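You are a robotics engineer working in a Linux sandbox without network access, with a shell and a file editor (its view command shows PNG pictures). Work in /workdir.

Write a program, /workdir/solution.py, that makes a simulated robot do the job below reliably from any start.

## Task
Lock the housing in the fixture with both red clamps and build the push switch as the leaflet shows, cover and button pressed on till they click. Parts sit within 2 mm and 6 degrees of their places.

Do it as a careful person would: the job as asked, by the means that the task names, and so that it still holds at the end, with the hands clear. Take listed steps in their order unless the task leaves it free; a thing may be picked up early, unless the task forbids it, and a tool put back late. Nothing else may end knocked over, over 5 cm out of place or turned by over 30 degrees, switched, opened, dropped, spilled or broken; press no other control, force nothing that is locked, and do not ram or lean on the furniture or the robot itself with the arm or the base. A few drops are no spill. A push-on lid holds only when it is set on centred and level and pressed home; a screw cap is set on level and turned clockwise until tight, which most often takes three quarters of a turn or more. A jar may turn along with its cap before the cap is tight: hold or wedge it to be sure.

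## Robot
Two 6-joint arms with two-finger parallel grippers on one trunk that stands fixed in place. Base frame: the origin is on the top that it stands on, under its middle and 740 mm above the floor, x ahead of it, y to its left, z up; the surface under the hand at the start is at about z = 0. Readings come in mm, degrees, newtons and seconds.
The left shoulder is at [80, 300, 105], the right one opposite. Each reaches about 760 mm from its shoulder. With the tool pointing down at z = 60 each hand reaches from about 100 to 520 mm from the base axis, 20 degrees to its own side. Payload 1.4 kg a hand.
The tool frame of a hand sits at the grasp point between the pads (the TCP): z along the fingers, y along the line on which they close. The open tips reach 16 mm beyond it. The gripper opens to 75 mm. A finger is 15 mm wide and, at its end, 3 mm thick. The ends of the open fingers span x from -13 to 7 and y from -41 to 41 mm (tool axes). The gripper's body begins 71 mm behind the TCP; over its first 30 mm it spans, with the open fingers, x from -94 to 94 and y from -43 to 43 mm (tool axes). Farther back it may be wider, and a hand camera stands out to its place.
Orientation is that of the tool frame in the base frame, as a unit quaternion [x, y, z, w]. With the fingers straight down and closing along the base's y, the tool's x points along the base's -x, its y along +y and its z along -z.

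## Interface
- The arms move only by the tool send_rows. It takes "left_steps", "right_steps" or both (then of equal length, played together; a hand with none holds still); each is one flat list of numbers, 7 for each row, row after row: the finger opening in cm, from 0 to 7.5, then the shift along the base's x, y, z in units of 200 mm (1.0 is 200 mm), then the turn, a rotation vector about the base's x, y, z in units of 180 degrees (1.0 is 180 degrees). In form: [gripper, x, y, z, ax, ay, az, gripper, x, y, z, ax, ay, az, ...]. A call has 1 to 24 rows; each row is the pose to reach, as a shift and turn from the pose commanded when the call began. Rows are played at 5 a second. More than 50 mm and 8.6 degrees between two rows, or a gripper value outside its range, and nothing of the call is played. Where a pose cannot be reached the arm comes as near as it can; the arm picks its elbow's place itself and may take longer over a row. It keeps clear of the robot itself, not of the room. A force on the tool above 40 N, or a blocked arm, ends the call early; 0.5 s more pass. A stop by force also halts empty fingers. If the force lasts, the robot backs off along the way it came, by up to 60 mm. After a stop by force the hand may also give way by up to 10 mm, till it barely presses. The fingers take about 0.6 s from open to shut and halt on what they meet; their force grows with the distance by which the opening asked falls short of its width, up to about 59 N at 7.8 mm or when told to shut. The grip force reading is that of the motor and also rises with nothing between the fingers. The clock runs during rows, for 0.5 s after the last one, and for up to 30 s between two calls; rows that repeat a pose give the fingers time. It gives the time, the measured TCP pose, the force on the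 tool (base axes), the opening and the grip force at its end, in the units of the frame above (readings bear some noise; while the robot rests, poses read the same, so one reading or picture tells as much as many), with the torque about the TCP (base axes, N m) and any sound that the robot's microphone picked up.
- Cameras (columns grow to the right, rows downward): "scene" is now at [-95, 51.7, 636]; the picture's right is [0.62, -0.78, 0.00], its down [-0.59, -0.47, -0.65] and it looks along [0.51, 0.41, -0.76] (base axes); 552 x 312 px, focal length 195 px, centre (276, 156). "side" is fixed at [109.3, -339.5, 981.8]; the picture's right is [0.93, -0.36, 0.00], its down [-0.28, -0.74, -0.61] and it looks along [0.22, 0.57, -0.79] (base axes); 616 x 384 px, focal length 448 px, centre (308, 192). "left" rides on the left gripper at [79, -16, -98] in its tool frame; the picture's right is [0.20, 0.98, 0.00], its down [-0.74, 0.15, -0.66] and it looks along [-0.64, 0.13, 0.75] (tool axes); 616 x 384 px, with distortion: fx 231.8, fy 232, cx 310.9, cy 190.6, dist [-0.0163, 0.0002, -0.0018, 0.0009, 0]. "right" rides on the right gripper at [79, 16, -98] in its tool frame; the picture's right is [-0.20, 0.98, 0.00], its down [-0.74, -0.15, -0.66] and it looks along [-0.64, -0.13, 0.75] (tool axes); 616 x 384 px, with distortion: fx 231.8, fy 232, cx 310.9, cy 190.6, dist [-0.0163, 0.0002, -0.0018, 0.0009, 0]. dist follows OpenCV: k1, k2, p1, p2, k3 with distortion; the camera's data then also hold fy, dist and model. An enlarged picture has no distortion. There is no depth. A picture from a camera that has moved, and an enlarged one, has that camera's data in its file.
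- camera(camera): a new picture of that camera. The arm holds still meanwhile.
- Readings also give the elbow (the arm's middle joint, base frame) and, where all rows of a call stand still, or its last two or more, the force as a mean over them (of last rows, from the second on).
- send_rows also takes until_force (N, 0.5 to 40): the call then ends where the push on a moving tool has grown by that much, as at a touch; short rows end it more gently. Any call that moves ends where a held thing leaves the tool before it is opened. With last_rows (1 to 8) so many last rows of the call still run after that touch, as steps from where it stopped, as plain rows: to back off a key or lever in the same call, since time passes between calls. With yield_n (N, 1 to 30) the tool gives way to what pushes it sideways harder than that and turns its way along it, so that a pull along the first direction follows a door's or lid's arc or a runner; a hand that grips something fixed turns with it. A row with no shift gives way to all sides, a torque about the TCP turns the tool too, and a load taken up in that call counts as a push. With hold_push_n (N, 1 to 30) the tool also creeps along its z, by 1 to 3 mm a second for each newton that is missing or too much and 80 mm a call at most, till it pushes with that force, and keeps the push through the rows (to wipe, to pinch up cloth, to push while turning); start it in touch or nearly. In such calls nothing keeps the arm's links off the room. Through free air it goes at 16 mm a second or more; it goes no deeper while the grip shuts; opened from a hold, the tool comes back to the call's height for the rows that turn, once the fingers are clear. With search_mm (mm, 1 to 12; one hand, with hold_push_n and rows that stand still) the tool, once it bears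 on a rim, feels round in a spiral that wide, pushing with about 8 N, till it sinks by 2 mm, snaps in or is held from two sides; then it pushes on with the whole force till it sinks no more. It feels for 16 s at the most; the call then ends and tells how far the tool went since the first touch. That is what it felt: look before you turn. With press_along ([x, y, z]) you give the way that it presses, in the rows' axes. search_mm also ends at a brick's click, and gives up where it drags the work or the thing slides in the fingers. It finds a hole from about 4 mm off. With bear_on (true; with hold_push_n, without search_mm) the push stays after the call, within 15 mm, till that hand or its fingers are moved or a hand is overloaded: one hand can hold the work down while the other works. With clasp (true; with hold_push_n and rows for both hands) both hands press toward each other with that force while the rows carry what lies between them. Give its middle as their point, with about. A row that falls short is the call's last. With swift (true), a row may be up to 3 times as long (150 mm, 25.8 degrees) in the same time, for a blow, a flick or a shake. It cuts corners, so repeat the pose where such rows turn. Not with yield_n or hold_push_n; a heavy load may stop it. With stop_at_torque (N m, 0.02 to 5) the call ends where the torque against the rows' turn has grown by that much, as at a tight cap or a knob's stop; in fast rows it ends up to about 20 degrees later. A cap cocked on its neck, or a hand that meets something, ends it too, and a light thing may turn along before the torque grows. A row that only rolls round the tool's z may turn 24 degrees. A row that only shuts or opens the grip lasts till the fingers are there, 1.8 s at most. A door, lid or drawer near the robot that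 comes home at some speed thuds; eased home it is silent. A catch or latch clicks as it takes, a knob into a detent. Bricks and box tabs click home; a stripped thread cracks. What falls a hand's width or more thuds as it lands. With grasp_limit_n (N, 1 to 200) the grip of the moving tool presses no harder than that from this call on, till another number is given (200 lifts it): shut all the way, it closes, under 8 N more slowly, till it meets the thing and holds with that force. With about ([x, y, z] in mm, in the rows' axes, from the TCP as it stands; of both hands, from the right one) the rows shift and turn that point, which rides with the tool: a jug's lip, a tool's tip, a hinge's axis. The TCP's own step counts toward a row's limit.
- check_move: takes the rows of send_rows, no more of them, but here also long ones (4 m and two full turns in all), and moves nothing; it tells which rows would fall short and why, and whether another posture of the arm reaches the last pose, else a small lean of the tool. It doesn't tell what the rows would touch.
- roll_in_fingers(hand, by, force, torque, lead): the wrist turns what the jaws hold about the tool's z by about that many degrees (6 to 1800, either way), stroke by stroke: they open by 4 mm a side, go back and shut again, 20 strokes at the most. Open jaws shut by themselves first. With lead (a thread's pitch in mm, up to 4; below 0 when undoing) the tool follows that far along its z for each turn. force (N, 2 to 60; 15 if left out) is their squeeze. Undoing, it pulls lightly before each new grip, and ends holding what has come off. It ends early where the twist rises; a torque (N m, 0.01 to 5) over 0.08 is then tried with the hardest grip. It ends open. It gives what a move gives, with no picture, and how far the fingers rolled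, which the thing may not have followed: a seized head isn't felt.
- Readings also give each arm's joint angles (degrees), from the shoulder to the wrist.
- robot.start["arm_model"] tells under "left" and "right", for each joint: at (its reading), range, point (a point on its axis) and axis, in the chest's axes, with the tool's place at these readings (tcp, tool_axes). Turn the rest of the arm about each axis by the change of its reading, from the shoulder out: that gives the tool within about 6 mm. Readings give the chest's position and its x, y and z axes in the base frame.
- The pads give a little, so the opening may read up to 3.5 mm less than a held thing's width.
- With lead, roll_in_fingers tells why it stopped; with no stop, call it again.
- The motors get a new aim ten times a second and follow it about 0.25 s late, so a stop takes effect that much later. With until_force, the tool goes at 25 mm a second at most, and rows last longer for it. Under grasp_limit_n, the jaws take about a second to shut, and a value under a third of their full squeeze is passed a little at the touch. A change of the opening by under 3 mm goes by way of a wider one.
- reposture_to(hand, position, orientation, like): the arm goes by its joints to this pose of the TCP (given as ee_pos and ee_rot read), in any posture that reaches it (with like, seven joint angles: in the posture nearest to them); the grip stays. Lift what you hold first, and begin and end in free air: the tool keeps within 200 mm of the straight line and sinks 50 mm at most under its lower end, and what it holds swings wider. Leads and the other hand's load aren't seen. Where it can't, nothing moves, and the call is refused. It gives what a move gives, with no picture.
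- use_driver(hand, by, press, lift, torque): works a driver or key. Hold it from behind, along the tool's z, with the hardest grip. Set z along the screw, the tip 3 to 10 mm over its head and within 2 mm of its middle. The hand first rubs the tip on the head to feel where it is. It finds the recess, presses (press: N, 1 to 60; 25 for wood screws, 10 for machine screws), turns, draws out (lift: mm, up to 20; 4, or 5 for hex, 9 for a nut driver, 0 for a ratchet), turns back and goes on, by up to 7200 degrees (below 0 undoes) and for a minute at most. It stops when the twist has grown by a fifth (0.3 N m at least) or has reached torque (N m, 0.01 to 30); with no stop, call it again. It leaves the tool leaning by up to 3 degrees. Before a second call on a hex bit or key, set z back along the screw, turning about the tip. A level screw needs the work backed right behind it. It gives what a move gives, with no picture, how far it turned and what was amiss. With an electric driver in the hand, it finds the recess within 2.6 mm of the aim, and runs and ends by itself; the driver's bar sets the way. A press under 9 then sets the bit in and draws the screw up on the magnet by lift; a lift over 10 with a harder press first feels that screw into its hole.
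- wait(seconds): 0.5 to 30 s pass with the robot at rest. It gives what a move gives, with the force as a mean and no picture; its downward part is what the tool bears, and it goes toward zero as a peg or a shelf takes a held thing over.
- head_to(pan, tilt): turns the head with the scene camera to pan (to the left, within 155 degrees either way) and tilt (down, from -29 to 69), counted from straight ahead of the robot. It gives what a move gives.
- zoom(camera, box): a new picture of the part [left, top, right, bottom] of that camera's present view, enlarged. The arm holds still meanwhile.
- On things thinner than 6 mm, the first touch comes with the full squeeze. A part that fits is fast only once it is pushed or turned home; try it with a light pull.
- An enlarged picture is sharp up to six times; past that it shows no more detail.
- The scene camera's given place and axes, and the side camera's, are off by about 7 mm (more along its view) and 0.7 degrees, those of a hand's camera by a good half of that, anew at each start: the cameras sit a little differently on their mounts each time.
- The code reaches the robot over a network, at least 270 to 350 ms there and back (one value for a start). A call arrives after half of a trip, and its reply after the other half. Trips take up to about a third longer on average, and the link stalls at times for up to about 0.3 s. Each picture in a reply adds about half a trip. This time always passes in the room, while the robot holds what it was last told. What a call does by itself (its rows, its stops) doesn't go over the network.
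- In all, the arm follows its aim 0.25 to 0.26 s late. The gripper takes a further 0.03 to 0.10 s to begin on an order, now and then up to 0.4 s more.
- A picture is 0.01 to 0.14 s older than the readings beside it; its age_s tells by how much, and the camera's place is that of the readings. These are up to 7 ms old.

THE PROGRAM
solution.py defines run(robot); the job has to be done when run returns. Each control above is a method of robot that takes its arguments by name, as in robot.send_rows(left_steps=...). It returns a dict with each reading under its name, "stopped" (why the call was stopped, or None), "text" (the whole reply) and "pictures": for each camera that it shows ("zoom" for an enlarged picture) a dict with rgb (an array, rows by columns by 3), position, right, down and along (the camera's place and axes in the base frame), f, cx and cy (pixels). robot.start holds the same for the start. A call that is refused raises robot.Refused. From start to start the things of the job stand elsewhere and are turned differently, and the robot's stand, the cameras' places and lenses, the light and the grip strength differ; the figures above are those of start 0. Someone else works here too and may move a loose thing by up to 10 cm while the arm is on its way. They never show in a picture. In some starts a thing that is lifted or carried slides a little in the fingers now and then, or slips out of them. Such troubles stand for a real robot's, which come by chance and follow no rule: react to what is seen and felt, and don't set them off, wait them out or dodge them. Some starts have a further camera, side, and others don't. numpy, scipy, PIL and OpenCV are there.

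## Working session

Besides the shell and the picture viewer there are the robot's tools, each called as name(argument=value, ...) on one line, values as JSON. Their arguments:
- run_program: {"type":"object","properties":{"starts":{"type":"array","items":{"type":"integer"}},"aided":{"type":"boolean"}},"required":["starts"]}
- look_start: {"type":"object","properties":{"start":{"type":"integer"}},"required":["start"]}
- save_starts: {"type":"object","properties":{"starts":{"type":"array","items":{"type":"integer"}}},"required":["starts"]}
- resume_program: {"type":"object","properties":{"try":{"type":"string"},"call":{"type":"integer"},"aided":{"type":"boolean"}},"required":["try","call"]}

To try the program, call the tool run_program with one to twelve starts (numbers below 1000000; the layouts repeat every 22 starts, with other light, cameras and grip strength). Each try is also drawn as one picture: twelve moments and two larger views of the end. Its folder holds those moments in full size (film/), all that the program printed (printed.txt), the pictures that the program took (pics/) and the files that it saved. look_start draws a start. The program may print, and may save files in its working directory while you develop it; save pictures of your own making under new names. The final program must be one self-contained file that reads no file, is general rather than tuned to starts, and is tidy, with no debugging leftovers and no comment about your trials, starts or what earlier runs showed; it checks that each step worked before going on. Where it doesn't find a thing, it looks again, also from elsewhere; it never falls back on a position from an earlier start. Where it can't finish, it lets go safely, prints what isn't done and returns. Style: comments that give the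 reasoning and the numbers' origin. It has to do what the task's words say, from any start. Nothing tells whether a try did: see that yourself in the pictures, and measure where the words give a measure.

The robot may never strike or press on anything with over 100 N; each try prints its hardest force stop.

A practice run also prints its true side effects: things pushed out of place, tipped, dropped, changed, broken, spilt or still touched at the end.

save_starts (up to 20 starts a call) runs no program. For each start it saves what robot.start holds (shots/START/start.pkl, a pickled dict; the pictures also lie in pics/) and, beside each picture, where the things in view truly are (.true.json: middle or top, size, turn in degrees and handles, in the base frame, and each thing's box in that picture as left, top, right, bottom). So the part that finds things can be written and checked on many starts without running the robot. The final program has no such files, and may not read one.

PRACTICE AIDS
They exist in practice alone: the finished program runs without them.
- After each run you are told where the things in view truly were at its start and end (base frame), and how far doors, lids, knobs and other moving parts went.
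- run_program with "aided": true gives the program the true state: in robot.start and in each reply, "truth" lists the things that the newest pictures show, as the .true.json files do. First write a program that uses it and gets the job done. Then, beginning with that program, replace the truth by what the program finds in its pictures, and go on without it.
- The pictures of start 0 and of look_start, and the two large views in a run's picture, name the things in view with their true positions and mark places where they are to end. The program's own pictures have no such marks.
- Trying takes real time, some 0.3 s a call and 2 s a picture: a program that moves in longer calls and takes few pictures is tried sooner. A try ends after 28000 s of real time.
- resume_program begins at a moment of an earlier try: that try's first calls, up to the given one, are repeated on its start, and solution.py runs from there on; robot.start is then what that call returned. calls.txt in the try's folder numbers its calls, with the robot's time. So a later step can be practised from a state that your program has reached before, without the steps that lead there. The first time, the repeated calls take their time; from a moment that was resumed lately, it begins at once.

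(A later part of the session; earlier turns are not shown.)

```bash
cd /workdir && cat parts/70_cell.py parts/75_finding.py
```

```text
# ======================================================================================
# The work cell: what stands where, and how to move and look among it
# ======================================================================================

PARTS = {"housing": "housing", "contact unit": "contact unit", "orange terminal": "orange terminal",
         "green terminal": "green terminal", "first cord grip": "cord grip", "second cord grip": "cord grip",
         "lamp": "lamp", "cover": "cover", "button": "button"}
CLAMPS = {"left clamp": -1, "right clamp": 1}
FIT_FLOOR = spread(0.15, 0.15, 0.15, 0.15, 0.15, 0.15)      # the shapes are not more exact than this
TRAVEL_ROOM, TALLEST_PART = 15.0, 40.0


def kind_of(name):
    return KINDS["clamp" if name in CLAMPS else PARTS.get(name, name)]


def fit_floor(view, name, T):
    """The error of a fit that no number of edges removes.  Most of it lies along the line of sight:
    distance shows only in a thing's size, and blur moves a whole outline by up to half a pixel."""
    sight = apply(inv(T), view.eye)
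    error = np.r_[sight, 0, 0, 0] * (0.05 + 0.5 * norm(sight) / view.f) / kind_of(name).radius
    return FIT_FLOOR * (100 if name == "leaflet" else 1) + np.outer(error, error)


def gaps(points, radii, solids):
    """For each set of balls, its least distance (at most 30 mm) from the bodies."""
    room, low, high = np.full(len(points), 30.0), points.min(1) - 80, points.max(1) + 80
    for solid in solids:
        near = ((solid.corners.max(0) > low) & (solid.corners.min(0) < high)).all(1)
        if near.any():
            room[near] = np.minimum(room[near], (solid.distance(points[near]) - radii).min(1))
    return room


class Cell:
    def __init__(self, robot):
        self.robot, self.belief = robot, Belief()
        self.arms = {side: Arm(robot, side, self.belief) for side in SIDES}
        self.known, self.swatches = set(), {}
        self.random = np.random.default_rng(1)

    def pose(self, name):
        return self.belief.pose(name)

    # ---- What stands in the way ---------------------------------------------------------

    def solids(self, but=()):
        """All bodies that are known, except the named things and arms, as they hide things."""
        solids = list(STAND)
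        for name in sorted(self.known - set(but)):
            T = self.pose(name)
            solids += [solid.moved(T) for solid in kind_of(name).shape.solids]
        for side, arm in self.arms.items():
            if side not in but:
                solids += arm_solids(side, arm.joints, arm.opening, arm.mount)
        return solids

    def obstacles(self, arm, but=None):
        """What an arm has to keep clear of.  The other arm will be parked by then; it gets 25 mm more
        room, since the errors of both add up."""
        other = self.arms[OTHER[arm.side]]
        return self.solids((*SIDES, arm.held, but)) + [solid.grown(25) for solid in arm_solids(other.side, other.parked, FULL_OPENING, other.mount)]

    def wall(self):
        """The bench ends in a panel behind the leaflet.  Gives its normal and its distance."""
        if not {"fixture", "leaflet"} <= self.known:
            return np.array([1.0, 0, 0]), 1e4
        normal = self.pose("fixture")[:3, 1]
        return normal, (apply(self.pose("leaflet"), KINDS["leaflet"].corners) @ normal).max()

    def clearance(self, arm, joints, opening, solids, load=None, floor=0.0, daring=0.0):
        """Least distance (mm, at most 30) of the arm from anything, for each set of joint angles.
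        The load is given as points in the tool frame; the robot's guards count less by the daring."""
        balls = hand_balls(opening, arm.mount)
        if load is not None:
            balls = np.r_[balls, np.c_[load, np.zeros(len(load))]]
        frames = link_frames(arm.side, joints)
        points = np.concatenate([carried(frames[-1], balls), carried(frames[2], FOREARM_BALLS)], 1)
        radii, (normal, distance) = np.r_[balls[:, 3], FOREARM_BALLS[:, 3]], self.wall()
        room = (np.minimum(points[..., 2] - floor, distance - points @ normal) - radii).min(1)
        return np.min([room, gaps(points, radii, solids), arm.guard(joints, opening) + daring], 0)

    def load_points(self, name, T):
        """Points that stand for a thing at the pose T in the tool."""
        return apply(T, np.r_[kind_of(name).corners[::2], kind_of(name).sketch.samples[::4, :3]])

    def route(self, arm, goal):
        """The shortest free way to these joint angles through a few sampled postures, or None."""
        arm.get_in_step()
        solids = self.obstacles(arm)
        load = self.load_points(arm.held, self.belief.value[arm.held]) if arm.held else None
        ends = np.array([arm.joints, goal])

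        def room(joints):
            """Room from the known bodies, from a layer that holds any unknown part, and from the robot's guards."""
            opening = max(arm.opening, arm.grip)
            return np.c_[self.clearance(arm, joints, opening, solids, load, daring=100),
                         self.clearance(arm, joints, opening, [], load, TALLEST_PART, daring=100), arm.guard(joints, opening)]

        # The ends may lie close to things; more room is asked the farther the arm is from them.
        at_ends, weights = room(ends), np.array([7, 7, 6, 4, 4, 2.0])      # mm that the hand moves per degree

        def free(joints):
            away = np.linalg.norm((joints[:, None] - ends) * weights, axis=2)[..., None]
            return (room(joints) >= np.minimum(TRAVEL_ROOM, (at_ends - 0.5 + 0.1 * away).min(1))).all(1)

        def between(a, b):
            return np.linspace(a, b, 2 + int(norm((b - a) * weights) / 12))

        tools = tool_frame(arm.side, ends)
        raised = np.concatenate([joints_at(arm.side, shift(z=z) @ tools) for z in (40, 90, 150)])
        nodes = np.r_[ends, raised, [(end[0], *FOLDED[1:5], end[5]) for end in ends]]
        nodes = nodes[(np.arange(len(nodes)) < 2) | (arm.room(nodes) > 0)]
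        checked = {}
        for extra in (0, 40, 160):
            mix = self.random.dirichlet(np.full(len(nodes), 2 / len(nodes)), extra) @ nodes + self.random.normal(0, 18, (extra, 6))
            mix = mix[arm.room(mix) > 0]
            nodes = np.r_[nodes, mix[free(mix)]] if len(mix) else nodes
            cost = np.linalg.norm((nodes[:, None] - nodes) * weights, axis=2) + 30
            for edge in (edge for edge, passable in checked.items() if not passable):
                cost[edge] = cost[edge[::-1]] = 0
            for _ in range(150):
                before = csgraph.dijkstra(cost, indices=1, return_predecessors=True)[1]
                route = [0]
                while route[-1] not in (1, -9999):
                    route.append(before[route[-1]])
                if route[-1] != 1:
                    break
                for edge in zip(route, route[1:]):
                    if edge not in checked:
                        checked[edge] = free(between(*nodes[list(edge)])).all()
                    if not checked[edge]:
                        cost[edge] = cost[edge[::-1]] = 0
                        break
                else:
                    return nodes[route[1:]]
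        return None

    def travel(self, arm, goal):
        route = self.route(arm, goal)
        if route is None:
            raise Setback(f"no free way for the {arm.side} arm")
        arm.follow(route)
        arm.get_in_step()

    def park(self, arm):
        if not arm.is_parked():
            self.travel(arm, arm.parked + arm.offsets)

    # ---- Looking ------------------------------------------------------------------------

    def occluders(self, view, but=()):
        """What can hide things in this view.  Of its own arm a hand camera sees only the fingers."""
        for arm in self.arms.values():
            if view.camera == arm.camera:
                hand = finger_solids(arm.opening) + [block((-98, 8), (-70, 70), (-90, -52))]
                return self.solids((*but, arm.side)) + [solid.moved(arm.T) for solid in hand]
        return self.solids(but)

    def search(self, view, but=()):
        return Search(view, self.occluders(view, but), self.swatches.setdefault(view.camera, []))

    def calibrate_camera(self, arm):
        """Find how the hand camera truly sits, from where it sees the fingertips."""
        arm.set_fingers(30)
        view = arm.picture(apply(arm.T, lattice((-30, 12), (-35, 35), (-15, 22))))
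        doubt = self.belief.doubt(arm.camera, arm.tool)
        starts = [arm.T @ shift(x, y) for x in (-5, 0, 5) for y in (-5, 0, 5)]
        fit = max((fit_shape([view], finger_shape(arm.opening), arm.T, doubt, start=T, capture=2.5) for T in starts),
                  key=lambda fit: fit.support)
        if fit.support > 0.6:
            self.belief.observe(arm.camera, arm.tool, fit.T, fit.information, fit.pull, FIT_FLOOR)
        return fit.support > 0.6

    def fit(self, view, name, expected=None):
        """Fit a thing near where it is expected, starting from several sides if that is in doubt."""
        kind, view.T = kind_of(name), self.pose(view.camera)
        expected = self.pose(name) if expected is None else expected
        doubt, others = self.belief.doubt(view.camera, name) + FIT_FLOOR, self.occluders(view, [name])
        scale = np.r_[1, 1, 1, [np.radians(kind.radius)] * 3]
        variances, axes = np.linalg.eigh(doubt * scale * scale[:, None])
        sigmas = np.sqrt(variances[::-1][:3])
        starts = [expected] + [expected @ from_twist(k * sigma * axis / scale)
                               for sigma, axis in zip(sigmas, axes.T[::-1]) if sigma > 0.7 for k in (-1.5, 1.5)]
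        if sigmas[0] > 2.5:
            search, turn = self.search(view, [name]), min(20, np.sqrt(doubt[5, 5])) * (kind.period > 0)
            trials = [search.slide(kind, expected @ upright(0, 0, k * turn), min(3.5 * sigmas[0], 60)) for k in (-2, -1, 0, 1, 2)]
            starts = [expected] + [T for _, T in sorted(trials, key=lambda trial: -trial[0])[:3]]
        capture = np.clip(sigmas[0], 1.0, kind.grain)
        fits = [fit_shape([view], kind.shape, expected, doubt, others, start, capture) for start in starts]
        return max(fits, key=lambda fit: fit.merit)

    def measure(self, view, name):
        """Fit a thing and, if it is there, take that in."""
        fit = self.fit(view, name)
        there = fit.merit > 0.35 and fit.length > 60
        if there:
            self.belief.observe(view.camera, name, fit.T, fit.information, fit.pull, fit_floor(view, name, fit.T))
        return there

    def picture(self, arm, *names):
        """A view that takes in the named things, with room for the doubt about them."""
        points = []
        for name in names:
            margin = 4 + 3 * np.sqrt(np.linalg.eigvalsh(self.belief.doubt(arm.camera, name)[:3, :3])[-1])
            corners = apply(self.pose(name), kind_of(name).corners)
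            points += [corners + margin * offset for offset in np.r_[np.eye(3), -np.eye(3)]]
        return arm.picture(np.concatenate(points))

    def look(self, arm, *names):
        """Take a picture and measure the things.  Gives whether each was where it was expected."""
        view = self.picture(arm, *names)
        return [self.measure(view, name) for name in names]

    def viewpoints(self, arm, target, distance, but=()):
        """Postures from which the hand camera sees a point, the best first.  It is then 22 degrees off
        the tool's axis, which is in the picture and clear of the fingers."""
        offset = target[:2] - shoulder(arm.side)[:2]
        heading, ray = np.degrees(np.arctan2(offset[1], offset[0])), rot_y(-22)[:, 2]
        poses, costs = [], []
        for roll, pitch, farther in product(range(-90, 91, 30), range(-80, 41, 15), (1, 1.25, 1.6, 2.1)):
            R = rot_z(heading) @ rot_y(pitch) @ rot_z(roll) @ DOWN
            poses.append(pose(R, target - R @ (arm.mount[:3, 3] + ray * distance * farther)))
            costs.append(3 * farther + np.square((np.degrees(np.arccos(-(R @ ray)[2])) - 22) / 20))
        poses = np.array(poses)
        joints = arm.solve(poses)
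        costs = np.array(costs) + np.linalg.norm(joints - arm.joints, axis=1) / 100
        solids, blockers = self.obstacles(arm), self.solids((*SIDES, arm.held, *but))
        load = self.load_points(arm.held, self.belief.value[arm.held]) if arm.held else None
        usable = np.flatnonzero(arm.room(joints) > 2)
        usable = usable[self.clearance(arm, joints[usable], arm.opening, solids, load, 20) > TRAVEL_ROOM + 2]
        patch = target + lattice((-12, 12), (-12, 12), [0])
        for k in usable:
            costs[k] += 8 * hidden(patch, apply(poses[k], arm.mount[:3, 3]), blockers).mean()
        return joints[usable[np.argsort(costs[usable])]]

# ======================================================================================
# Finding things.  The head camera gives hints; a hand camera checks each from close by, and looks
# behind whatever hides the bench from the head.
# ======================================================================================

Hint = namedtuple("Hint", "quality place")
FAIR = 1.25     # a fit's quality is its support plus its score: up to 2, mostly over this if true and under 1.1 if not


class Finder(Cell):
    def __init__(self, robot):
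        super().__init__(robot)
        self.order = list(SIDES)        # the arm nearer to the fixture comes first
        self.calibrated, self.pan = set(), 0
        self.patience = 60              # how many more searching looks the job may take
        self.hints = {kind: [] for kind in PARTS.values()}
        self.visited = {kind: [] for kind in PARTS.values()}
        self.bench = np.zeros(GRID.shape[:2], bool)     # where bare bench was seen
        self.unseen = np.ones(GRID.shape[:2])           # how likely a missing part is to lie there

    def in_range(self, points):
        """Loose things lie in front of the panel and not much beyond an arm's length."""
        normal, distance = self.wall()
        from_shoulder = np.hypot(points[..., 0] - 60, np.abs(points[..., 1]) - 300)
        return (points[..., 0] > -120) & (from_shoulder < 820) & (points @ normal < distance)

    def freedom(self, view, name):
        """How a thing on the bench may differ from a guess T, as seen by this camera."""
        def covariance(T):
            self.belief.put(name, T, level_spread(T, 100, 0.3, 0.1 if tilt_of(T) < 1 else 1.5, 30))
            return self.belief.doubt(view.camera, name)
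        return covariance

    def adopt(self, view, name, fit):
        self.freedom(view, name)(fit.guess)
        self.belief.observe(view.camera, name, fit.T, fit.information, fit.pull, fit_floor(view, name, fit.T))
        view.T = self.pose(view.camera)
        self.known.add(name)

    # ---- From the head ------------------------------------------------------------------

    def overview(self):
        """The head camera's view, put together from nine enlarged pictures.  Each has its own
        exposure, so it is matched to the plain picture."""
        self.robot.head_to(pan=self.pan, tilt=62)
        plain = self.robot.camera(camera="scene")["pictures"]["scene"]["rgb"]
        height, width = np.array(plain.shape[:2]) // 3
        tiles = []
        for top, left in product(height * np.arange(3), width * np.arange(3)):
            tile = self.robot.zoom(camera="scene", box=[int(v) for v in (left, top, left + width, top + height)])["pictures"]["zoom"]
            small = cv2.resize(tile["rgb"], (width, height), interpolation=cv2.INTER_AREA)
            gain = np.median((plain[top:top + height, left:left + width] + 1.0) / (small + 1.0), (0, 1))
            tiles.append({**tile, "rgb": np.clip(tile["rgb"] * gain, 0, 255).astype(np.uint8)})
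        view = View({**tiles[0], "rgb": np.vstack([np.hstack([tile["rgb"] for tile in tiles[k:k + 3]]) for k in (0, 3, 6)])})
        view.camera, self.belief.read["head"] = "scene camera", view.given
        return view

    def calibrate_head(self, view):
        """Find how the head camera truly sits, from where it sees the arms' base plates."""
        self.belief.put(view.camera, np.eye(4), spread(6, 6, 9, 0.5, 0.5, 0.5), "head")
        doubt, others = self.belief.doubt(view.camera, None), STAND[:-2] + self.solids()[len(STAND):]
        fit = max((fit_shape([view], plates_shape(), np.eye(4), doubt, others, shift(x, y), 5) for x in (-10, 0, 10) for y in (-10, 0, 10)),
                  key=lambda fit: fit.merit)
        say("plates", round(fit.support, 2), fmt(fit.T))
        if fit.support > 0.5:
            self.belief.observe(view.camera, None, fit.T, fit.information, fit.pull, spread(1, 1, 1, 0.2, 0.2, 0.1))
        view.T = self.pose(view.camera)

    def find_furniture(self, search, name):
        """The fixture is found by its teal sensor, the leaflet by its white sheet, which faces the robot
        from behind the fixture.  Both have many like edges side by side, so the fit is started afresh
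        from all round the first result."""
        def allowed(points):
            if name == "fixture":
                return self.in_range(points) & (np.hypot(*points[:, :2].T) < 800)
            across, behind, _ = apply(inv(self.pose("fixture")), points).T
            return (np.abs(across) < 550) & (np.abs(behind - 300) < 200)

        view, kind, fits = search.view, KINDS[name], []
        for place in search.patches(kind, kind.coloured[:, 2].mean(), (350, 0), 750, allowed)[:3]:
            facing = np.degrees(np.arctan2(place[1], place[0])) - 90
            reach, turns = (130, (facing - 70, facing + 70)) if name == "leaflet" else (8, None)
            fits.append(search.locate(kind, place, reach, [np.eye(4)], self.freedom(view, name), turns))
        fit = max(filter(None, fits), key=lambda fit: fit.quality, default=None)
        if fit and fit.quality > 1.0:
            guess, step = fit.guess, 0.6 * kind.grain
            for _ in range(2):
                starts = [fit.T @ upright(x, y, np.degrees(turn / kind.radius)) for x, y, turn in product((-step, 0, step), repeat=3)]
                fit = max((fit_shape([view], kind.sketch, guess, self.freedom(view, name)(guess), search.others, T, step / 2) for T in starts),
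                          key=lambda fit: fit.merit)
            say("plates", name, fit.support)
            fit.guess = guess
            self.adopt(view, name, fit)
            search.others = self.occluders(view)

    def note_hints(self, search, middle, reach, within):
        """Note where the missing parts may lie, and what was seen of the bench within so many mm."""
        view = search.view
        for name in {PARTS[name]: name for name in PARTS if name not in self.known}.values():
            kind, hints = kind_of(name), self.hints[PARTS[name]]
            for place in search.patches(kind, kind.coloured[:, 2].mean(), middle, reach, self.in_range)[:5]:
                fit = search.locate(kind, place, 0.45 * kind.radius, [np.eye(4)], self.freedom(view, name))
                if fit and fit.quality > 0.85:
                    hints.append(Hint(fit.quality, apply(fit.T, kind.coloured.mean(0))))
            hints.sort(key=lambda hint: -hint.quality)
            hints[:] = [hint for k, hint in enumerate(hints) if all(norm(hint.place - other.place) > 15 for other in hints[:k])][:4]
            say('hints', name, [(round(q, 2), np.round(p[:2])) for q, p in hints])
        cells = GRID.reshape(-1, 3) + (0, 0, 8)
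        seen = (search.in_sight(cells) & (np.linalg.norm(cells - view.eye, axis=1) < within)).reshape(self.unseen.shape)
        self.bench |= seen & (sample_image(search.bench, view.project(GRID)) > 0.5) & self.in_range(GRID)
        self.unseen[ndimage.binary_erosion(seen)] *= 0.15

    def look_round(self):
        for arm in self.arms.values():
            self.park(arm)
        view = self.overview()
        view.T = self.pose(view.camera)
        self.note_hints(self.search(view), self.pose("fixture")[:3, 3], 560, 1300)

    def survey(self):
        """Fold the arms where they are and find the fixture, the leaflet and hints of the parts.  Then
        swing the arms outward, as far as the back panel allows, and look at what they hid."""
        for arm in self.arms.values():
            self.park(arm)
        for self.pan in (0, 35, -35, 70, -70):
            view = self.overview()
            self.calibrate_head(view)
            search = self.search(view)
            for name in ("fixture", "leaflet"):
                if name not in self.known and (name == "fixture" or "fixture" in self.known):
                    self.find_furniture(search, name)
            if "leaflet" in self.known:
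                break
        else:
            raise Setback("the fixture or the leaflet is not to be seen")
        middle = self.pose("fixture")[:3, 3]
        self.order.sort(key=lambda side: norm(middle - shoulder(side)))
        self.unseen = 1 / (1 + (np.linalg.norm(GRID - middle, axis=2) / 550) ** 6)
        self.note_hints(search, middle, 560, 1300)
        for arm in self.arms.values():
            postures = FOLDED + np.outer(np.arange(0, 56, 5) * SIDES[arm.side], np.eye(6)[0])
            normal, distance = self.wall()
            # 90 mm are left for what hangs on the panel, such as the row of sockets.
            clear = (carried(tool_frame(arm.side, postures), hand_balls(FULL_OPENING, arm.mount)) @ normal).max(1) < distance - 90
            arm.parked = postures[max(clear.cumprod().sum() - 1, 0)]
            self.park(arm)
        if min(len([hint for hint in self.hints[kind] if hint.quality > FAIR]) - list(PARTS.values()).count(kind) for kind in self.hints) < 0:
            self.look_round()
        for name, end in CLAMPS.items():
            self.belief.put(name, clamp_pose(end, 0), spread(0.3, 0.3, 0.3, 0.1, 0.1, 3), "fixture")
            self.known.add(name)

    # ---- From a hand --------------------------------------------------------------------

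    def call_on(self, arm):
        """Give an arm the floor.  The first time, it learns its errors from views of the fixture."""
        self.park(self.arms[OTHER[arm.side]])
        if arm.side in self.calibrated:
            return
        arm.get_in_step()
        self.calibrate_camera(arm)
        used = []
        for x, distance in ((0, 280), (-70, 190), (70, 190), (0, 190)):
            postures = self.viewpoints(arm, apply(self.pose("fixture"), (x, 0, NEST_TOP)), distance, self.known - {"leaflet"})[:12]
            if self.travel_to_any(arm, sorted(postures, key=lambda q: -min([norm(q - other) for other in used] + [50]))):
                used.append(arm.joints)
                self.look(arm, "fixture", *CLAMPS, *["leaflet"] * (distance > 200))
        self.calibrated.add(arm.side)

    def travel_to_any(self, arm, postures):
        for posture in postures[:3]:
            route = self.route(arm, posture)
            if route is not None:
                arm.follow(route)
                return True
        return False

    def sees_well(self, arm, place, distance):
        camera = self.pose(arm.camera)
        ray = apply(inv(camera), place)
        sight = unit(camera[:3, 3] - place)[2]
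        hand = [solid.moved(arm.T) for solid in finger_solids(arm.opening)]
        return (norm(ray) < 1.5 * distance and (np.abs(ray[:2]) < (0.9 * ray[2], 0.55 * ray[2])).all() and 0.7 < sight < 0.98
                and not hidden(place + lattice((-25, 25), (-25, 25), [30]), camera[:3, 3], self.solids([arm.side]) + hand).any())

    def go_and_see(self, place, distance, afresh=False):
        """Bring a hand camera to see a place.  Gives its arm, or None."""
        for side in self.order:
            arm = self.arms[side]
            if not afresh and side in self.calibrated and self.sees_well(arm, place, distance):
                return arm
            if len(self.viewpoints(arm, place, distance)):
                self.call_on(arm)
                postures = self.viewpoints(arm, place, distance)
                if self.travel_to_any(arm, [q for q in postures if not afresh or norm(q - arm.joints) > 25]):
                    return arm
        return None

    def inspect(self, arm, name, place):
        """Look closely at a place.  Gives whether the part lies there, upright or else in another rest."""
        kind = kind_of(name)
        reach = 35 + kind.radius
        view = arm.picture(place + lattice((-reach, reach), (-reach, reach), (-10, 15)))
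        search, fits = self.search(view), []
        upright_rest, *other_rests = kind.rests()
        for rests, handicap in (([upright_rest], 0), (other_rests, 0.1)):
            height = np.mean([apply(rest, kind.coloured)[:, 2] for rest in rests])
            patches = [(patch, 0.45 * kind.radius) for patch in search.patches(kind, height, place, reach, self.in_range)[:2]]
            if all(norm((patch - place)[:2]) > 20 for patch, _ in patches):     # glare may have washed its colour out
                patches.append((place, 20))
            for patch, leeway in patches:
                fit = search.locate(kind, patch, leeway, rests, self.freedom(view, name))
                say("inspect", name, np.round(patch), len(rests), fit and (round(fit.support, 2), round(fit.score, 2), round(fit.margin, 2), fmt(fit.T)))
                if fit and fit.support > 0.45 and search.in_sight(apply(fit.T, kind.corners)).mean() > 0.5:
                    fits.append((fit.quality - handicap, fit))
            quality, fit = max(fits, key=lambda entry: entry[0], default=(0, None))
            if quality > 1.55:
                break
        if quality > 1.15:
            self.adopt(view, name, fit)
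        return quality > 1.15

    def check_hint(self, name):
        """Follow the best hint of a part, from another side if it has been there before."""
        kind = PARTS[name]
        quality, place = hint = self.hints[kind].pop(0)
        visits = sum(norm(place - other) < 25 for other in self.visited[kind])
        if visits > 1 or any(solid.distance(place) < 2 for solid in self.solids(SIDES)):
            return
        self.visited[kind].append(place)
        arm = self.go_and_see(place, 190, afresh=visits > 0)
        if arm and self.inspect(arm, name, place):
            if norm((self.pose(name)[:3, 3] - place)[:2]) > 25:     # it may have been its twin beside it
                self.hints[kind].insert(0, hint)
        elif arm and quality > FAIR:
            self.suspect(place)         # someone has moved it
            self.note_hints(self.search(arm.picture()), place, 160, 520)

    def explore(self):
        """Look at the stretch of bench where a missing part is likeliest to lie."""
        cells = GRID.reshape(-1, 3) + (0, 0, 1)
        covered = np.min([solid.distance(cells) for solid in self.solids(SIDES)], 0).reshape(self.unseen.shape) < 0
        near_bench = ndimage.binary_dilation(self.bench, iterations=8)
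        weight = ndimage.gaussian_filter(self.unseen * (near_bench & self.in_range(GRID) & ~covered), 2.5) * ~covered
        target = GRID[np.unravel_index(weight.argmax(), weight.shape)]
        say("explore", target, weight.max())
        arm = self.go_and_see(target, 260, afresh=True)
        if arm:
            self.note_hints(self.search(arm.picture()), target, 260, 520)
        self.unseen[np.linalg.norm(GRID - target, axis=2) < 50] *= 0.4

    def find(self, name):
        """Search until a part is found.  The surest hint of any missing part is followed first, so that
        one part is not taken for another.  Without hints the hands explore, and once the head looks again."""
        searches = 0
        while name not in self.known:
            hinted = [other for other in PARTS if other not in self.known and self.hints[PARTS[other]]]
            if hinted:
                self.check_hint(max(hinted, key=lambda other: self.hints[PARTS[other]][0].quality))
            elif searches < 15 and self.patience > 0:
                searches, self.patience = searches + 1, self.patience - 1
                (self.look_round if searches == 4 else self.explore)()
            else:
                self.visited[PARTS[name]].clear()
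                raise Setback(f"the {name} is not to be found")

    def lose(self, name):
        """The part is not where it was believed to be, but is most likely near."""
        place, kind = self.pose(name)[:3, 3] * (1, 1, 0), PARTS[name]
        self.known.discard(name)
        self.hints[kind], self.visited[kind] = [Hint(FAIR + 0.1, place + (0, 0, 12))], []
        self.unseen[:] = 0.02
        self.suspect(place)

    def suspect(self, place):
        """A part that was moved or dropped lies within about 100 mm."""
        self.unseen += np.exp(-0.5 * np.square(np.linalg.norm(GRID - place, axis=2) / 100))
```

```bash
cd /workdir && cat parts/80_planning.py parts/45_search.py
```

```text
# ======================================================================================
# Choosing grasps.  Costs are in rough units of risk: under 3 is easy, over 10 is a last resort.
# ======================================================================================

# A seat lies in the frame of its base.  On the way down the part's foot passes the gates, where it
# first has to be in line with something.  The depth is how far down the fingers may take hold; at an
# opening of span both fingertips fit on its top, to press it.
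Seat = namedtuple("Seat", "base x y z gates depth span snaps", defaults=[False])
SEATS = {
    "housing": Seat("fixture", 0, 0, NEST_FLOOR, (NEST_TOP,), 8.5, 34),
    "contact unit": Seat("housing", 0, -7, 7, (HOUSING_TOP,), 9, 15),
    "orange terminal": Seat("housing", -34, -7, 7, (HOUSING_TOP,), 9, 0),
    "green terminal": Seat("housing", 34, -7, 7, (HOUSING_TOP,), 9, 0),
    "first cord grip": Seat("housing", -34, 17, 7, (HOUSING_TOP,), 8, 0),
    "second cord grip": Seat("housing", 34, 17, 7, (HOUSING_TOP,), 8, 0),
    "lamp": Seat("housing", 0, 17, 7, (HOUSING_TOP,), 12, 0),
    "cover": Seat("housing", 0, 0, 17, (28, HOUSING_TOP), 13, 40, snaps=True),
    "button": Seat("housing", 0, -7, 39.5, (46,), 10, 0, snaps=True),
}
PAD = np.array([0, 0, TIP - 4])         # the middle of the part of the pads that grips
PITCHES = range(-50, 41, 10)            # beyond these the camera or the gripper's rail meets the bench
STAGING = 8.0                           # the cost of setting a part down and taking it anew
RAKE_DEPTH = 6                          # how much deeper than a part's edge the fingers go, where they can
STROKES = np.arange(0, 106, 15)         # lengths by which a part may be raked; in longer ones it gets away sideways

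# Further handles of upright parts, as (x, y, height of the top, turn of the closing line, width):
# the walls between the housing's pockets and the contact unit's plunger.
HANDLES = {"housing": [(x, -7, HOUSING_TOP, yaw, 9.2) for x in (-18, 18) for yaw in (90, 270)],
           "contact unit": [(0, 0, 39, yaw, 7.0) for yaw in range(0, 360, 30)]}
# Where no square grasp will do, the fingers may close askew, by these (turn, slope); the part gives way.
SKEWS = list(product((0, -12, 12, -24, 24), repeat=2))

# T is the tool's pose in the part once it is held, and width the part's between the pads; as the fingers
# begin to shut, these are the approach and the span.  The cost tells how awkward the hold is.
Grasp = namedtuple("Grasp", "T width cost approach span", defaults=[0, None, None])
# A pose on the bench, and the cost that is left from there.
Stage = namedtuple("Stage", "place rest cost")


def pinch(point, yaw, pitch, slope=0):
    """The tool with its pads at a point, closing along y turned by the yaw, leaning about that line."""
    R = rot_z(yaw) @ rot_x(slope) @ rot_y(pitch) @ DOWN
    return pose(R, point - R @ PAD)


def backed_off(T, distance, vertical):
    """Tool poses drawn back, either straight up or along the fingers."""
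    return shift(z=distance) @ T if vertical else T @ shift(z=-distance)


def extent(kind, rest):
    """Lowest and highest corner of the block by which a part is gripped, when it lies in this rest."""
    x, y, z = kind.size
    corners = apply(rest, lattice((-x / 2, x / 2), (-y / 2, y / 2), (0, z)))
    return corners.min(0), corners.max(0)


def grasps(name, T, skews=SKEWS[:1]):
    """Ways to take a part that lies as T does between the pads.  One that is not upright is taken
    by its middle, so that it can be set down on another face.  A long one may be taken near an end."""
    kind, holds, found = kind_of(name), [], []
    rest = max(kind.rests(), key=lambda rest: rest[2, :3] @ T[2, :3])
    low, high = extent(kind, rest)
    for yaw in range(0, 360, 30 if kind.period == 0 and abs(rest[2, 2]) > 0.9 else 90):
        length, width = (high - low)[[1, 0] if yaw % 180 == 90 else [0, 1]]
        for along in (0, -36, 36) if length > 100 else (0,):
            x, y, _ = (low + high) / 2 + along * rot_z(yaw)[:, 0]
            depth = SEATS[name].depth if tilt_of(rest) < 1 else high[2] / 2 + 7
            holds.append((x, y, high[2] - depth, yaw, width, abs(along) / 18))
    if tilt_of(rest) < 1:
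        holds += [(x, y, top - 9, yaw, width, 2) for x, y, top, yaw, width in HANDLES.get(name, ())]
    for (x, y, lowest, yaw, width, cost), pitch, (turn, slope) in product(holds, PITCHES, skews):
        skew = np.radians(np.hypot(turn, slope))
        span = width / np.cos(skew) + 24 * np.tan(skew)         # the part faces up to 24 mm of each finger
        if span < FULL_OPENING - 8:
            # The lowest corner of the fingertips is at the given height; on a slope, that of the upper one.
            below_pad = 4 * np.cos(np.radians(pitch)) + 6 * abs(np.sin(np.radians(pitch)))
            point = np.array([x, y, max(lowest - width / 2 * np.tan(np.radians(abs(slope))), 2.5) + below_pad])
            found.append(Grasp(inv(rest) @ pinch(point, yaw, pitch), width, cost + (pitch / 25) ** 2 + (turn / 12) ** 2 + (slope / 9) ** 2,
                               inv(rest) @ pinch(point, yaw + turn, pitch, slope), span))
    return found


class Planner(Finder):
    def __init__(self, robot):
        super().__init__(robot)
        self.failures = []          # (side, tool pose) of attempts that came to nothing
        self.stages = {}

    def seat(self, name, turn=0.0, z=None):
        seat = SEATS[name]
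        return self.pose(seat.base) @ upright(seat.x, seat.y, turn, seat.z if z is None else z)

    def misgivings(self, arm, poses):
        """A cost for tool poses like those that failed before, and for calling on the farther arm."""
        costs = np.full(len(poses), 1.5 * (arm.side != self.order[0]))
        for side, T in self.failures:
            apart = np.linalg.norm((poses - T)[:, :3, 3], axis=1) / 40, np.linalg.norm((poses - T)[:, :3, :3], axis=(1, 2)) / 0.5
            costs += 4 * (side == arm.side) * np.exp(-np.square(apart).sum(0))
        return costs

    def awkwardness(self, arm, poses, openings, solids, needed, vertical):
        """A cost for each tool pose and the last 40 mm to it; infinite where it cannot be done or
        leaves less than the needed room (mm)."""
        poses, openings = np.reshape(poses, (-1, 4, 4)), np.round(openings) + np.zeros(len(poses))
        joints = np.stack([arm.solve(backed_off(poses, distance, vertical)) for distance in (0, 15, 40)], 1)
        room = arm.room(joints).min(1)
        costs = np.where(room > 1, 3 / (1 + np.abs(room)), np.inf)
        for opening in np.unique(openings):
            index = np.flatnonzero(np.isfinite(costs) & (openings == opening))
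            if len(index):
                # The floor is let down by what the hand's balls allow for errors, as the bench has been measured.
                # A guard is only roughly known, and at worst the robot refuses the move, so it may be tried.
                clear = self.clearance(arm, joints[index].reshape(-1, 6), opening, solids, floor=-3, daring=14).reshape(-1, 3).min(1)
                costs[index] += np.interp(arm.guard(joints[index, 0], opening), (-12, -2, 2, 12), (30, 20, 5, 0))
                costs[index] += np.where(clear > needed, 2 / (1 + np.abs(clear - needed)), np.inf)
        return costs + self.misgivings(arm, poses)

    def pick_costs(self, arm, name, options):
        """Cost and finger opening for each grasp.  The fingers stray by up to 4 mm as they come down,
        so they open wide where there is room."""
        solids, poses = self.obstacles(arm, name), self.pose(name) @ [grasp.approach for grasp in options]
        best, spans = (np.full(len(options), np.inf), np.zeros(len(options))), np.array([grasp.span for grasp in options])
        for gap in (19, 12, 7):
            openings = np.minimum(2 * np.ceil((spans + gap) / 2), FULL_OPENING)
            costs = self.awkwardness(arm, poses, openings, solids, 2.5 if gap > 7 else 0.5, self.belief.parent[name] is not None)
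            costs += np.array([grasp.cost for grasp in options]) + np.square(np.maximum(19 - (openings - spans), 0) / 4.5)
            best = np.minimum(costs, best[0]), np.where(costs < best[0], openings, best[1])
        body = apply(self.pose(name), kind_of(name).corners[::2])
        for k in np.flatnonzero(np.isfinite(best[0])):      # the hand camera has to see the part
            best[0][k] += 30 * hidden(body, apply(poses[k], arm.mount[:3, 3]), solids).mean() ** 2
        return best

    def fitting_costs(self, arm, name, options):
        """Cost and best turn in its seat for each grasp.  The camera has to look down into the seat,
        which it does up to a lean of about 35 degrees."""
        turns, solids = np.arange(0, 360, kind_of(name).period or 45), self.obstacles(arm, name)
        leans, costs = 180 - np.array([tilt_of(grasp.T) for grasp in options]), np.full((len(options), len(turns)), np.inf)
        usable = np.flatnonzero(leans < 35)
        if len(usable):
            poses = [self.seat(name, turn, SEATS[name].z + 3) @ options[k].T for k in usable for turn in turns]
            openings = np.repeat([options[k].width + 4 for k in usable], len(turns))
            costs[usable] = self.awkwardness(arm, poses, openings, solids, 0.5, True).reshape(len(usable), -1)
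        off_middle = np.array([norm(apply(grasp.T, PAD)[:2]) for grasp in options])      # it would tilt under the push
        return costs.min(1) + (leans / 25) ** 2 + (off_middle / 12) ** 2, turns[costs.argmin(1)]

    def free_places(self, name):
        """Level poses on bare bench where a part has room: at up to 20 spots, well apart, by preference
        roomy, in easy reach and near to where it is."""
        kind, solids = kind_of(name), self.solids((*SIDES, name))
        cells = GRID[ndimage.binary_erosion(ndimage.binary_closing(self.bench, iterations=2), iterations=2)]
        room = np.min([solid.distance(cells + (0, 0, 5)) for solid in solids], 0) - min(kind.size) / 2
        reach, away = (np.linalg.norm((cells - point)[:, :2], axis=1) for point in (shoulder(self.order[0]), self.pose(name)[:3, 3]))
        merit, spots = np.where(room > 25, np.minimum(room, 90) - 0.3 * np.maximum(np.abs(reach - 380) - 100, 0) - 0.15 * away, -np.inf), []
        while len(spots) < 20 and np.isfinite(merit).any():
            spots.append(cells[merit.argmax()])
            merit[np.linalg.norm(cells - spots[-1], axis=1) < 75] = -np.inf
        places = np.reshape([upright(*spot[:2], yaw) for spot in spots for yaw in range(0, 360, 30)], (-1, 4, 4))
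        return places[gaps(carried(places, self.load_points(name, shift(z=2))), 0, solids) > 15]

    def list_stages(self, name):
        """Where a part could be set down.  Upright, the cost left is that of the best grasp from which
        it can be fitted; on its side it needs one more turn in the air, upside down two."""
        if name not in self.stages:
            places = self.free_places(name)
            options, left = grasps(name, np.eye(4)), np.full(len(places), 1.5 * STAGING)
            for arm in self.arms.values():
                fitting = self.fitting_costs(arm, name, options)[0]
                for k in np.argsort(fitting)[:min(10, np.isfinite(fitting).sum())]:
                    picking = self.awkwardness(arm, places @ options[k].T, min(options[k].width + 19, FULL_OPENING),
                                               self.obstacles(arm, name), 2.5, False)
                    left = np.minimum(left, picking + options[k].cost + fitting[k])
            self.stages[name] = [Stage(places, rest, left if tilt_of(rest) < 1 else STAGING * (1 + tilt_of(rest) / 90))
                                 for rest in kind_of(name).rests()]
        return self.stages[name]

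    def staging(self, arm, name, grasp):
        """The best way to set down a part in this hold, as (cost, its pose at the touch, its pose at rest).
        It may touch down on an edge, leaning by under half the angle at which it would topple."""
        kind, best, solids = kind_of(name), (np.inf, None, None), self.obstacles(arm, name)
        for places, rest, left in self.list_stages(name):
            tool, (low, high) = rest @ grasp.T, extent(kind, rest)
            pitch = np.degrees(np.arctan2(tool[2, 0], -tool[2, 2]))
            topple = np.degrees(np.arctan2(np.abs(tool[1::-1, 1]) @ (high - low)[:2], high[2]))
            lean = pitch - np.clip(pitch, -42, 30)
            if abs(tool[2, 1]) > 0.45 or abs(lean) > topple / 2 + 10:
                continue
            lean = np.clip(lean, -topple / 2, topple / 2)
            touch = from_twist(np.r_[0, 0, 0, -lean * tool[:3, 1]]) @ rest
            touch = shift(z=-apply(touch, kind.corners)[:, 2].min()) @ touch
            costs = STAGING + left + abs(lean) / 8 + np.linalg.norm((places - self.pose(name))[:, :3, 3], axis=1) / 400
            trial = np.flatnonzero((costs < best[0]) & (arm.room(arm.solve(places @ touch @ grasp.T)) > 1))
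            trial = trial[np.argsort(costs[trial])[:30]]
            costs = costs[trial] + self.awkwardness(arm, places[trial] @ touch @ grasp.T, min(grasp.width + 14, FULL_OPENING), solids, 2.5, False)
            if len(trial) and costs.min() < best[0]:
                best = costs.min(), places[trial[costs.argmin()]] @ touch, places[trial[costs.argmin()]] @ rest
        return best

    def choose_grasp(self, name):
        """The cost, arm, grasp and opening that bring a part to its seat most easily, at once or by stages."""
        best = (np.inf,)
        for skews, enough in ((SKEWS[:1], 2 * STAGING), (SKEWS[1:], np.inf)):
            options, choices = grasps(name, self.pose(name), skews), []
            for arm in self.arms.values():
                picking, openings = self.pick_costs(arm, name, options)
                usable = np.argsort(picking)[:min(np.isfinite(picking).sum(), 60)]
                fitting = self.fitting_costs(arm, name, [options[k] for k in usable])[0]
                choices += [(picking[k], cost, arm, options[k], openings[k]) for k, cost in zip(usable, fitting)]
            best = min([best] + [(picking + fitting, *choice) for picking, fitting, *choice in choices], key=lambda choice: choice[0])
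            for picking, _, arm, grasp, opening in sorted(choices, key=lambda choice: choice[0])[:30]:
                if picking + STAGING + 2 < best[0]:
                    best = min(best, (picking + self.staging(arm, name, grasp)[0], arm, grasp, opening), key=lambda choice: choice[0])
            if best[0] < enough:
                break
        say("choice", name, round(best[0], 1), np.isfinite(best[0]) and (best[1].side, fmt(best[2].T), fmt(inv(best[2].T) @ best[2].approach), best[3]))
        return best

    def unease(self, name, places):
        """How badly (mm) places on the bench suit a part: beyond a steep hand's reach, close to a shoulder, or hemmed in."""
        reach = reach_of(places)
        room = np.min([solid.distance(places * (1, 1, 0) + (0, 0, 5)) for solid in self.solids((*SIDES, name))], 0)
        return np.maximum(reach - 480, 0) + np.maximum(200 - reach, 0) + np.maximum(45 - room, 0)

    def catches(self, name):
        """Where fingertips could rake a part, as (cost, point, direction, gain for each length of stroke).
        They should reach 7 mm beyond its trailing edge.  On its top they only catch in a pocket, or
        tip it over, which brings it nearer too."""
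        T, solids, found = self.pose(name), self.solids((*SIDES, name)), []
        body = [solid.moved(T) for solid in kind_of(name).shape.solids if solid.radius > 9]      # not the plunger
        middle = np.r_[body[0].middle[:2], max(solid.corners[:, 2].max() for solid in body) - 2]
        outline = self.load_points(name, shift(z=3) @ T)
        far = reach_of(middle) > 680
        for way, side, _ in (rot_z(bearing).T for bearing in range(0, 360, 20)):
            room = gaps(outline + (STROKES[:, None] * way)[:, None], 0, solids)
            free = room > min(3, room[0] - 0.5)
            gains = (self.unease(name, middle[None]) - self.unease(name, middle + STROKES[:, None] * way)) * free.cumprod()
            for aside, beyond in product((0, -0.25, 0.25), (7, 3, -6, -14, -24) if far else (7,)) if gains.max() > 10 else ():
                ray = middle + aside * np.ptp(outline @ side) * side - np.arange(-40, 80)[:, None] * way
                within = ray[np.min([solid.distance(ray) for solid in body], 0) < 0.5]
                if len(within) > 8 - beyond:
                    found.append(((7 - beyond) / 4 + 2 * (beyond < 0) + 8 * abs(aside), within[-1] - beyond * way, way, gains))
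        return sorted(found, key=lambda catch: catch[0] - catch[3].max() / 20)

    def choose_stroke(self, name):
        """The cost, the arm, the tool's pose in the part and the move by which to rake a part to a better place.
        A hand that leans should be drawn back along itself, or it may squeeze the part outward."""
        T, tips, best = self.pose(name), lattice((-6, 6), (-2.8, 2.8), [TIP]), (np.inf,)
        own = [solid.moved(T) for solid in kind_of(name).shape.solids]
        for (cost, point, way, gains), arm in product(self.catches(name), self.arms.values()):
            if cost - gains.max() / 20 > best[0]:
                break
            x, y, _ = point - shoulder(arm.side)
            turns = [rot_z(np.degrees(np.arctan2(y, x))) @ rot_y(pitch) @ rot_z(roll) @ DOWN
                     for pitch in (*range(-72, -40, 3), *range(-40, 41, 10)) for roll in range(-112, 113, 16)]
            poses = np.array([pose(R, point - R @ tips[(tips @ R[2]).argmin()]) for R in turns])
            deeper = shift(z=-RAKE_DEPTH * (reach_of(point) < CLOSE))
            joints = arm.solve(np.array([shift(*length * way) @ deeper @ poses for length in STROKES]))
            solids, usable, rooms = self.obstacles(arm, name), np.flatnonzero(arm.room(joints[0]) > 0), np.full(len(poses), 30.0)
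            usable = usable[self.clearance(arm, arm.solve(shift(z=10) @ poses[usable]), 0, own) > 0.5]
            costs = cost + 1 + poses[:, 2, 2] + 8 * (np.linalg.norm(poses[:, :2, 2], axis=1) + poses[:, :3, 2] @ way)
            costs += self.misgivings(arm, poses)
            for length, gain, along in zip(STROKES, gains, joints):
                usable = usable[arm.room(along[usable]) > 0]
                rooms[usable] = np.minimum(rooms[usable], self.clearance(arm, along[usable], 0, solids, floor=-4))
                usable = usable[rooms[usable] > 1]
                for k in usable if gain > 10 else ():
                    best = min(best, (costs[k] + 6 / (1 + rooms[k]) - gain / 20, arm, inv(T) @ poses[k], length * way), key=lambda choice: choice[0])
        say("stroke", name, best[0], len(best) > 1 and (best[1].side, fmt(T @ best[2]), np.round(best[1].solve(T @ best[2])), best[3], apply(best[2], (0, 0, TIP))))
        return best
# ======================================================================================
# Searching pictures
# ======================================================================================

GRID = np.stack(np.broadcast_arrays(np.arange(-120, 880, 20)[:, None], np.arange(-1100, 1100, 20), 0.0), -1)    # on the bench
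BENCH_TINT = np.array([-0.15, 0.15, 4.9])       # log red/green, log blue/green and log green of the bench in plain light


class Search:
    """Finds things on a level surface in one view: their colour suggests places, a coarse
    comparison of edges and colours gives the turn, and the fit has the last word."""

    def __init__(self, view, others, swatches):
        """The swatches are the tints that this camera has seen at the bench's level; this view's are added."""
        self.view, self.others, self.fields, self.maps = view, others, {}, {}
        log = np.log(view.smooth + 8)
        tint = np.dstack([log[..., 0] - log[..., 1], log[..., 2] - log[..., 1], log[..., 1]])
        near = GRID[np.linalg.norm(GRID - (250, 0, 0), axis=2) < 600] + (0, 0, 1)
        swatches += list(sample_image(tint, view.project(near[self.in_sight(near)])))
        # The bench is the reference for colour, which takes out the light and the camera's cast.
        # Whatever these are, it is the bluest of the large surfaces.
        seen = np.array(swatches + [BENCH_TINT] * 3)
        usual = seen[np.argsort(seen[:, 1] - seen[:, 0])[int(0.85 * len(seen))]]
        for _ in range(4):
            usual = seen[np.linalg.norm((seen - usual)[:, :2], axis=1) < 0.05].mean(0)
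        sparse = tint[::4, ::4].reshape(-1, 3)
        bench = sparse[np.linalg.norm((sparse - usual)[:, :2], axis=1) < 0.08]
        self.tint = tint - np.float32(np.median(bench, 0) if len(bench) > 200 else usual)
        self.bench = self.likeness((0, 0, -0.2), (0.04, 0.04, 0.6))

    def likeness(self, tint, spreads):
        d = (self.tint - np.float32(tint)) / np.float32(spreads)
        return np.exp(-np.square(np.einsum("ijk,ijk->ij", d, d) / 9))      # flat-topped, ends at 3 spreads

    def colour(self, kind):
        if kind not in self.maps:
            self.maps[kind] = self.likeness(kind.tint, kind.spreads) * (1 - self.bench)
        return self.maps[kind]

    def ridges(self, pixels):
        """Edges as vectors at twice their normal's angle, spread over about so many pixels."""
        level = max(0, int(round(2 * np.log2(pixels))))
        if level not in self.fields:
            blur = 0.6 * 2 ** (level / 2)
            log = np.log(cv2.GaussianBlur(self.view.smooth, (0, 0), blur) + 30)
            gx, gy = (cv2.Sobel(log, cv2.CV_32F, *order, scale=blur / 8) for order in ((1, 0), (0, 1)))
            xx, yy, xy = (np.einsum("ijk,ijk->ij", a, b) for a, b in ((gx, gx), (gy, gy), (gx, gy)))
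            self.fields[level] = np.dstack([xx - yy, 2 * xy]) / (xx + yy + 0.04 ** 2)[..., None]
        return self.fields[level]

    def in_sight(self, points):
        seen = self.view.inside(self.view.project(points))
        seen[seen] = ~hidden(points[seen], self.view.eye, self.others)
        return seen

    def patches(self, kind, height, middle, reach, allowed):
        """Middles of the patches of the kind's colour that have bench round them, the best first.
        They are sought at this height, within reach of a middle, where the test allows."""
        step = 1.5 * kind.grain
        xs = np.arange(-reach, reach + step, step)
        points = np.stack(np.broadcast_arrays(middle[0] + xs[:, None], middle[1] + xs, height), -1)
        uv = self.view.project(points)
        value = sample_image(self.colour(kind), uv)
        strong = value > 0.2
        strong[strong] = allowed(points[strong]) & self.in_sight(points[strong])
        size = max(1, np.ptp(kind.coloured[:, 0]) / 5 / step)
        value = ndimage.gaussian_filter(value * strong, size)
        bench = ndimage.uniform_filter(sample_image(self.bench, uv) * self.view.inside(uv), int(3.5 * kind.radius / step))
        peaks = np.argwhere((value == ndimage.maximum_filter(value, int(4 * size + 3))) & (value > 0.1) & (bench > 0.1))
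        return [points[i, j] for i, j in sorted(peaks, key=lambda ij: -(value * np.minimum(bench, 0.6))[tuple(ij)])]

    def slide(self, kind, T, reach):
        """Try the thing at T and on a level grid round it.  Gives the best score (up to 1) and pose."""
        view, shape = self.view, kind.sketch
        seen = seen_samples(view, shape, T, self.others)
        if seen.sum() < 6:
            return 0.0, T
        _, normal, _, span = view.edges_of(shape, T, seen)
        steps = kind.grain * np.arange(-np.ceil(reach / kind.grain), np.ceil(reach / kind.grain) + 1)
        moves = np.stack(np.broadcast_arrays(steps[:, None], steps, 0), -1).reshape(-1, 1, 3)

        def under(image, points):
            return sample_image(image, view.pixels(apply(inv(view.T), points) + moves @ view.T[:3, :3]))

        pixels = kind.grain * view.f / norm(view.eye - T[:3, 3])
        doubled = np.c_[normal[:, 0] ** 2 - normal[:, 1] ** 2, 2 * normal[:, 0] * normal[:, 1]]
        edges = (under(self.ridges(pixels), apply(T, shape.samples[seen, :3])) * doubled).sum(2) @ span / span.sum()
        score = 0.5 * edges
        # Its own colour should show inside it, and the bench round its outline; what is hidden counts half.
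        inside = apply(T, kind.coloured)
        outline = cv2.convexHull(view.project(apply(T, kind.corners)).astype(np.float32))[:, 0]
        outline = np.concatenate([outline + t * (np.roll(outline, 1, 0) - outline) for t in (0.25, 0.75)])
        around = view.on_plane(outline + 2.5 * pixels * unit(outline - outline.mean(0)), 0)
        for weight, image, points in ((0.3, self.colour(kind), inside), (0.2, self.bench, around)):
            score += weight * np.where(self.in_sight(points), under(image, points), 0.5).mean(1)
        best = np.argmax(score)
        return score[best], shift(*moves[best, 0]) @ T

    def locate(self, kind, place, reach, rests, covariance, turns=None):
        """Best fit of a thing whose colour is near this place, in any of these rests, and at any turn
        unless their range is given."""
        step = min(20, np.degrees(1.5 * kind.grain / kind.radius))
        trials = []
        for k, rest in enumerate(rests):
            first, last = turns or (0, kind.period if tilt_of(rest) < 1 else 360)
            for yaw in np.linspace(first, last, max(1, int((last - first) / step)), endpoint=False):
                T = upright(0, 0, yaw) @ rest
                T = shift(*(place - apply(T, kind.coloured).mean(0))[:2]) @ T
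                trials.append((*self.slide(kind, T, reach), k, yaw))
        trials.sort(key=lambda trial: -trial[0])
        fits, tried = [], []
        for score, T, k, yaw in trials:
            if len(fits) < 4 and score > 0.8 * trials[0][0] > 0.36 and all(k != j or abs(wrap(yaw - y)) > 35 for j, y in tried):
                tried.append((k, yaw))
                fit = fit_shape([self.view], kind.shape, T, covariance(T), self.others, capture=kind.grain)
                fit.score = self.slide(kind, fit.T, 0)[0]
                fit.guess, fit.quality = T, fit.support + fit.score
                fits.append(fit)
        fits.sort(key=lambda fit: -fit.quality)
        if fits:
            fits[0].margin = fits[0].quality - max([f.quality for f in fits[1:] if norm(to_twist(inv(f.T) @ fits[0].T)[3:]) > 20] + [0])
        return fits[0] if fits else None
```

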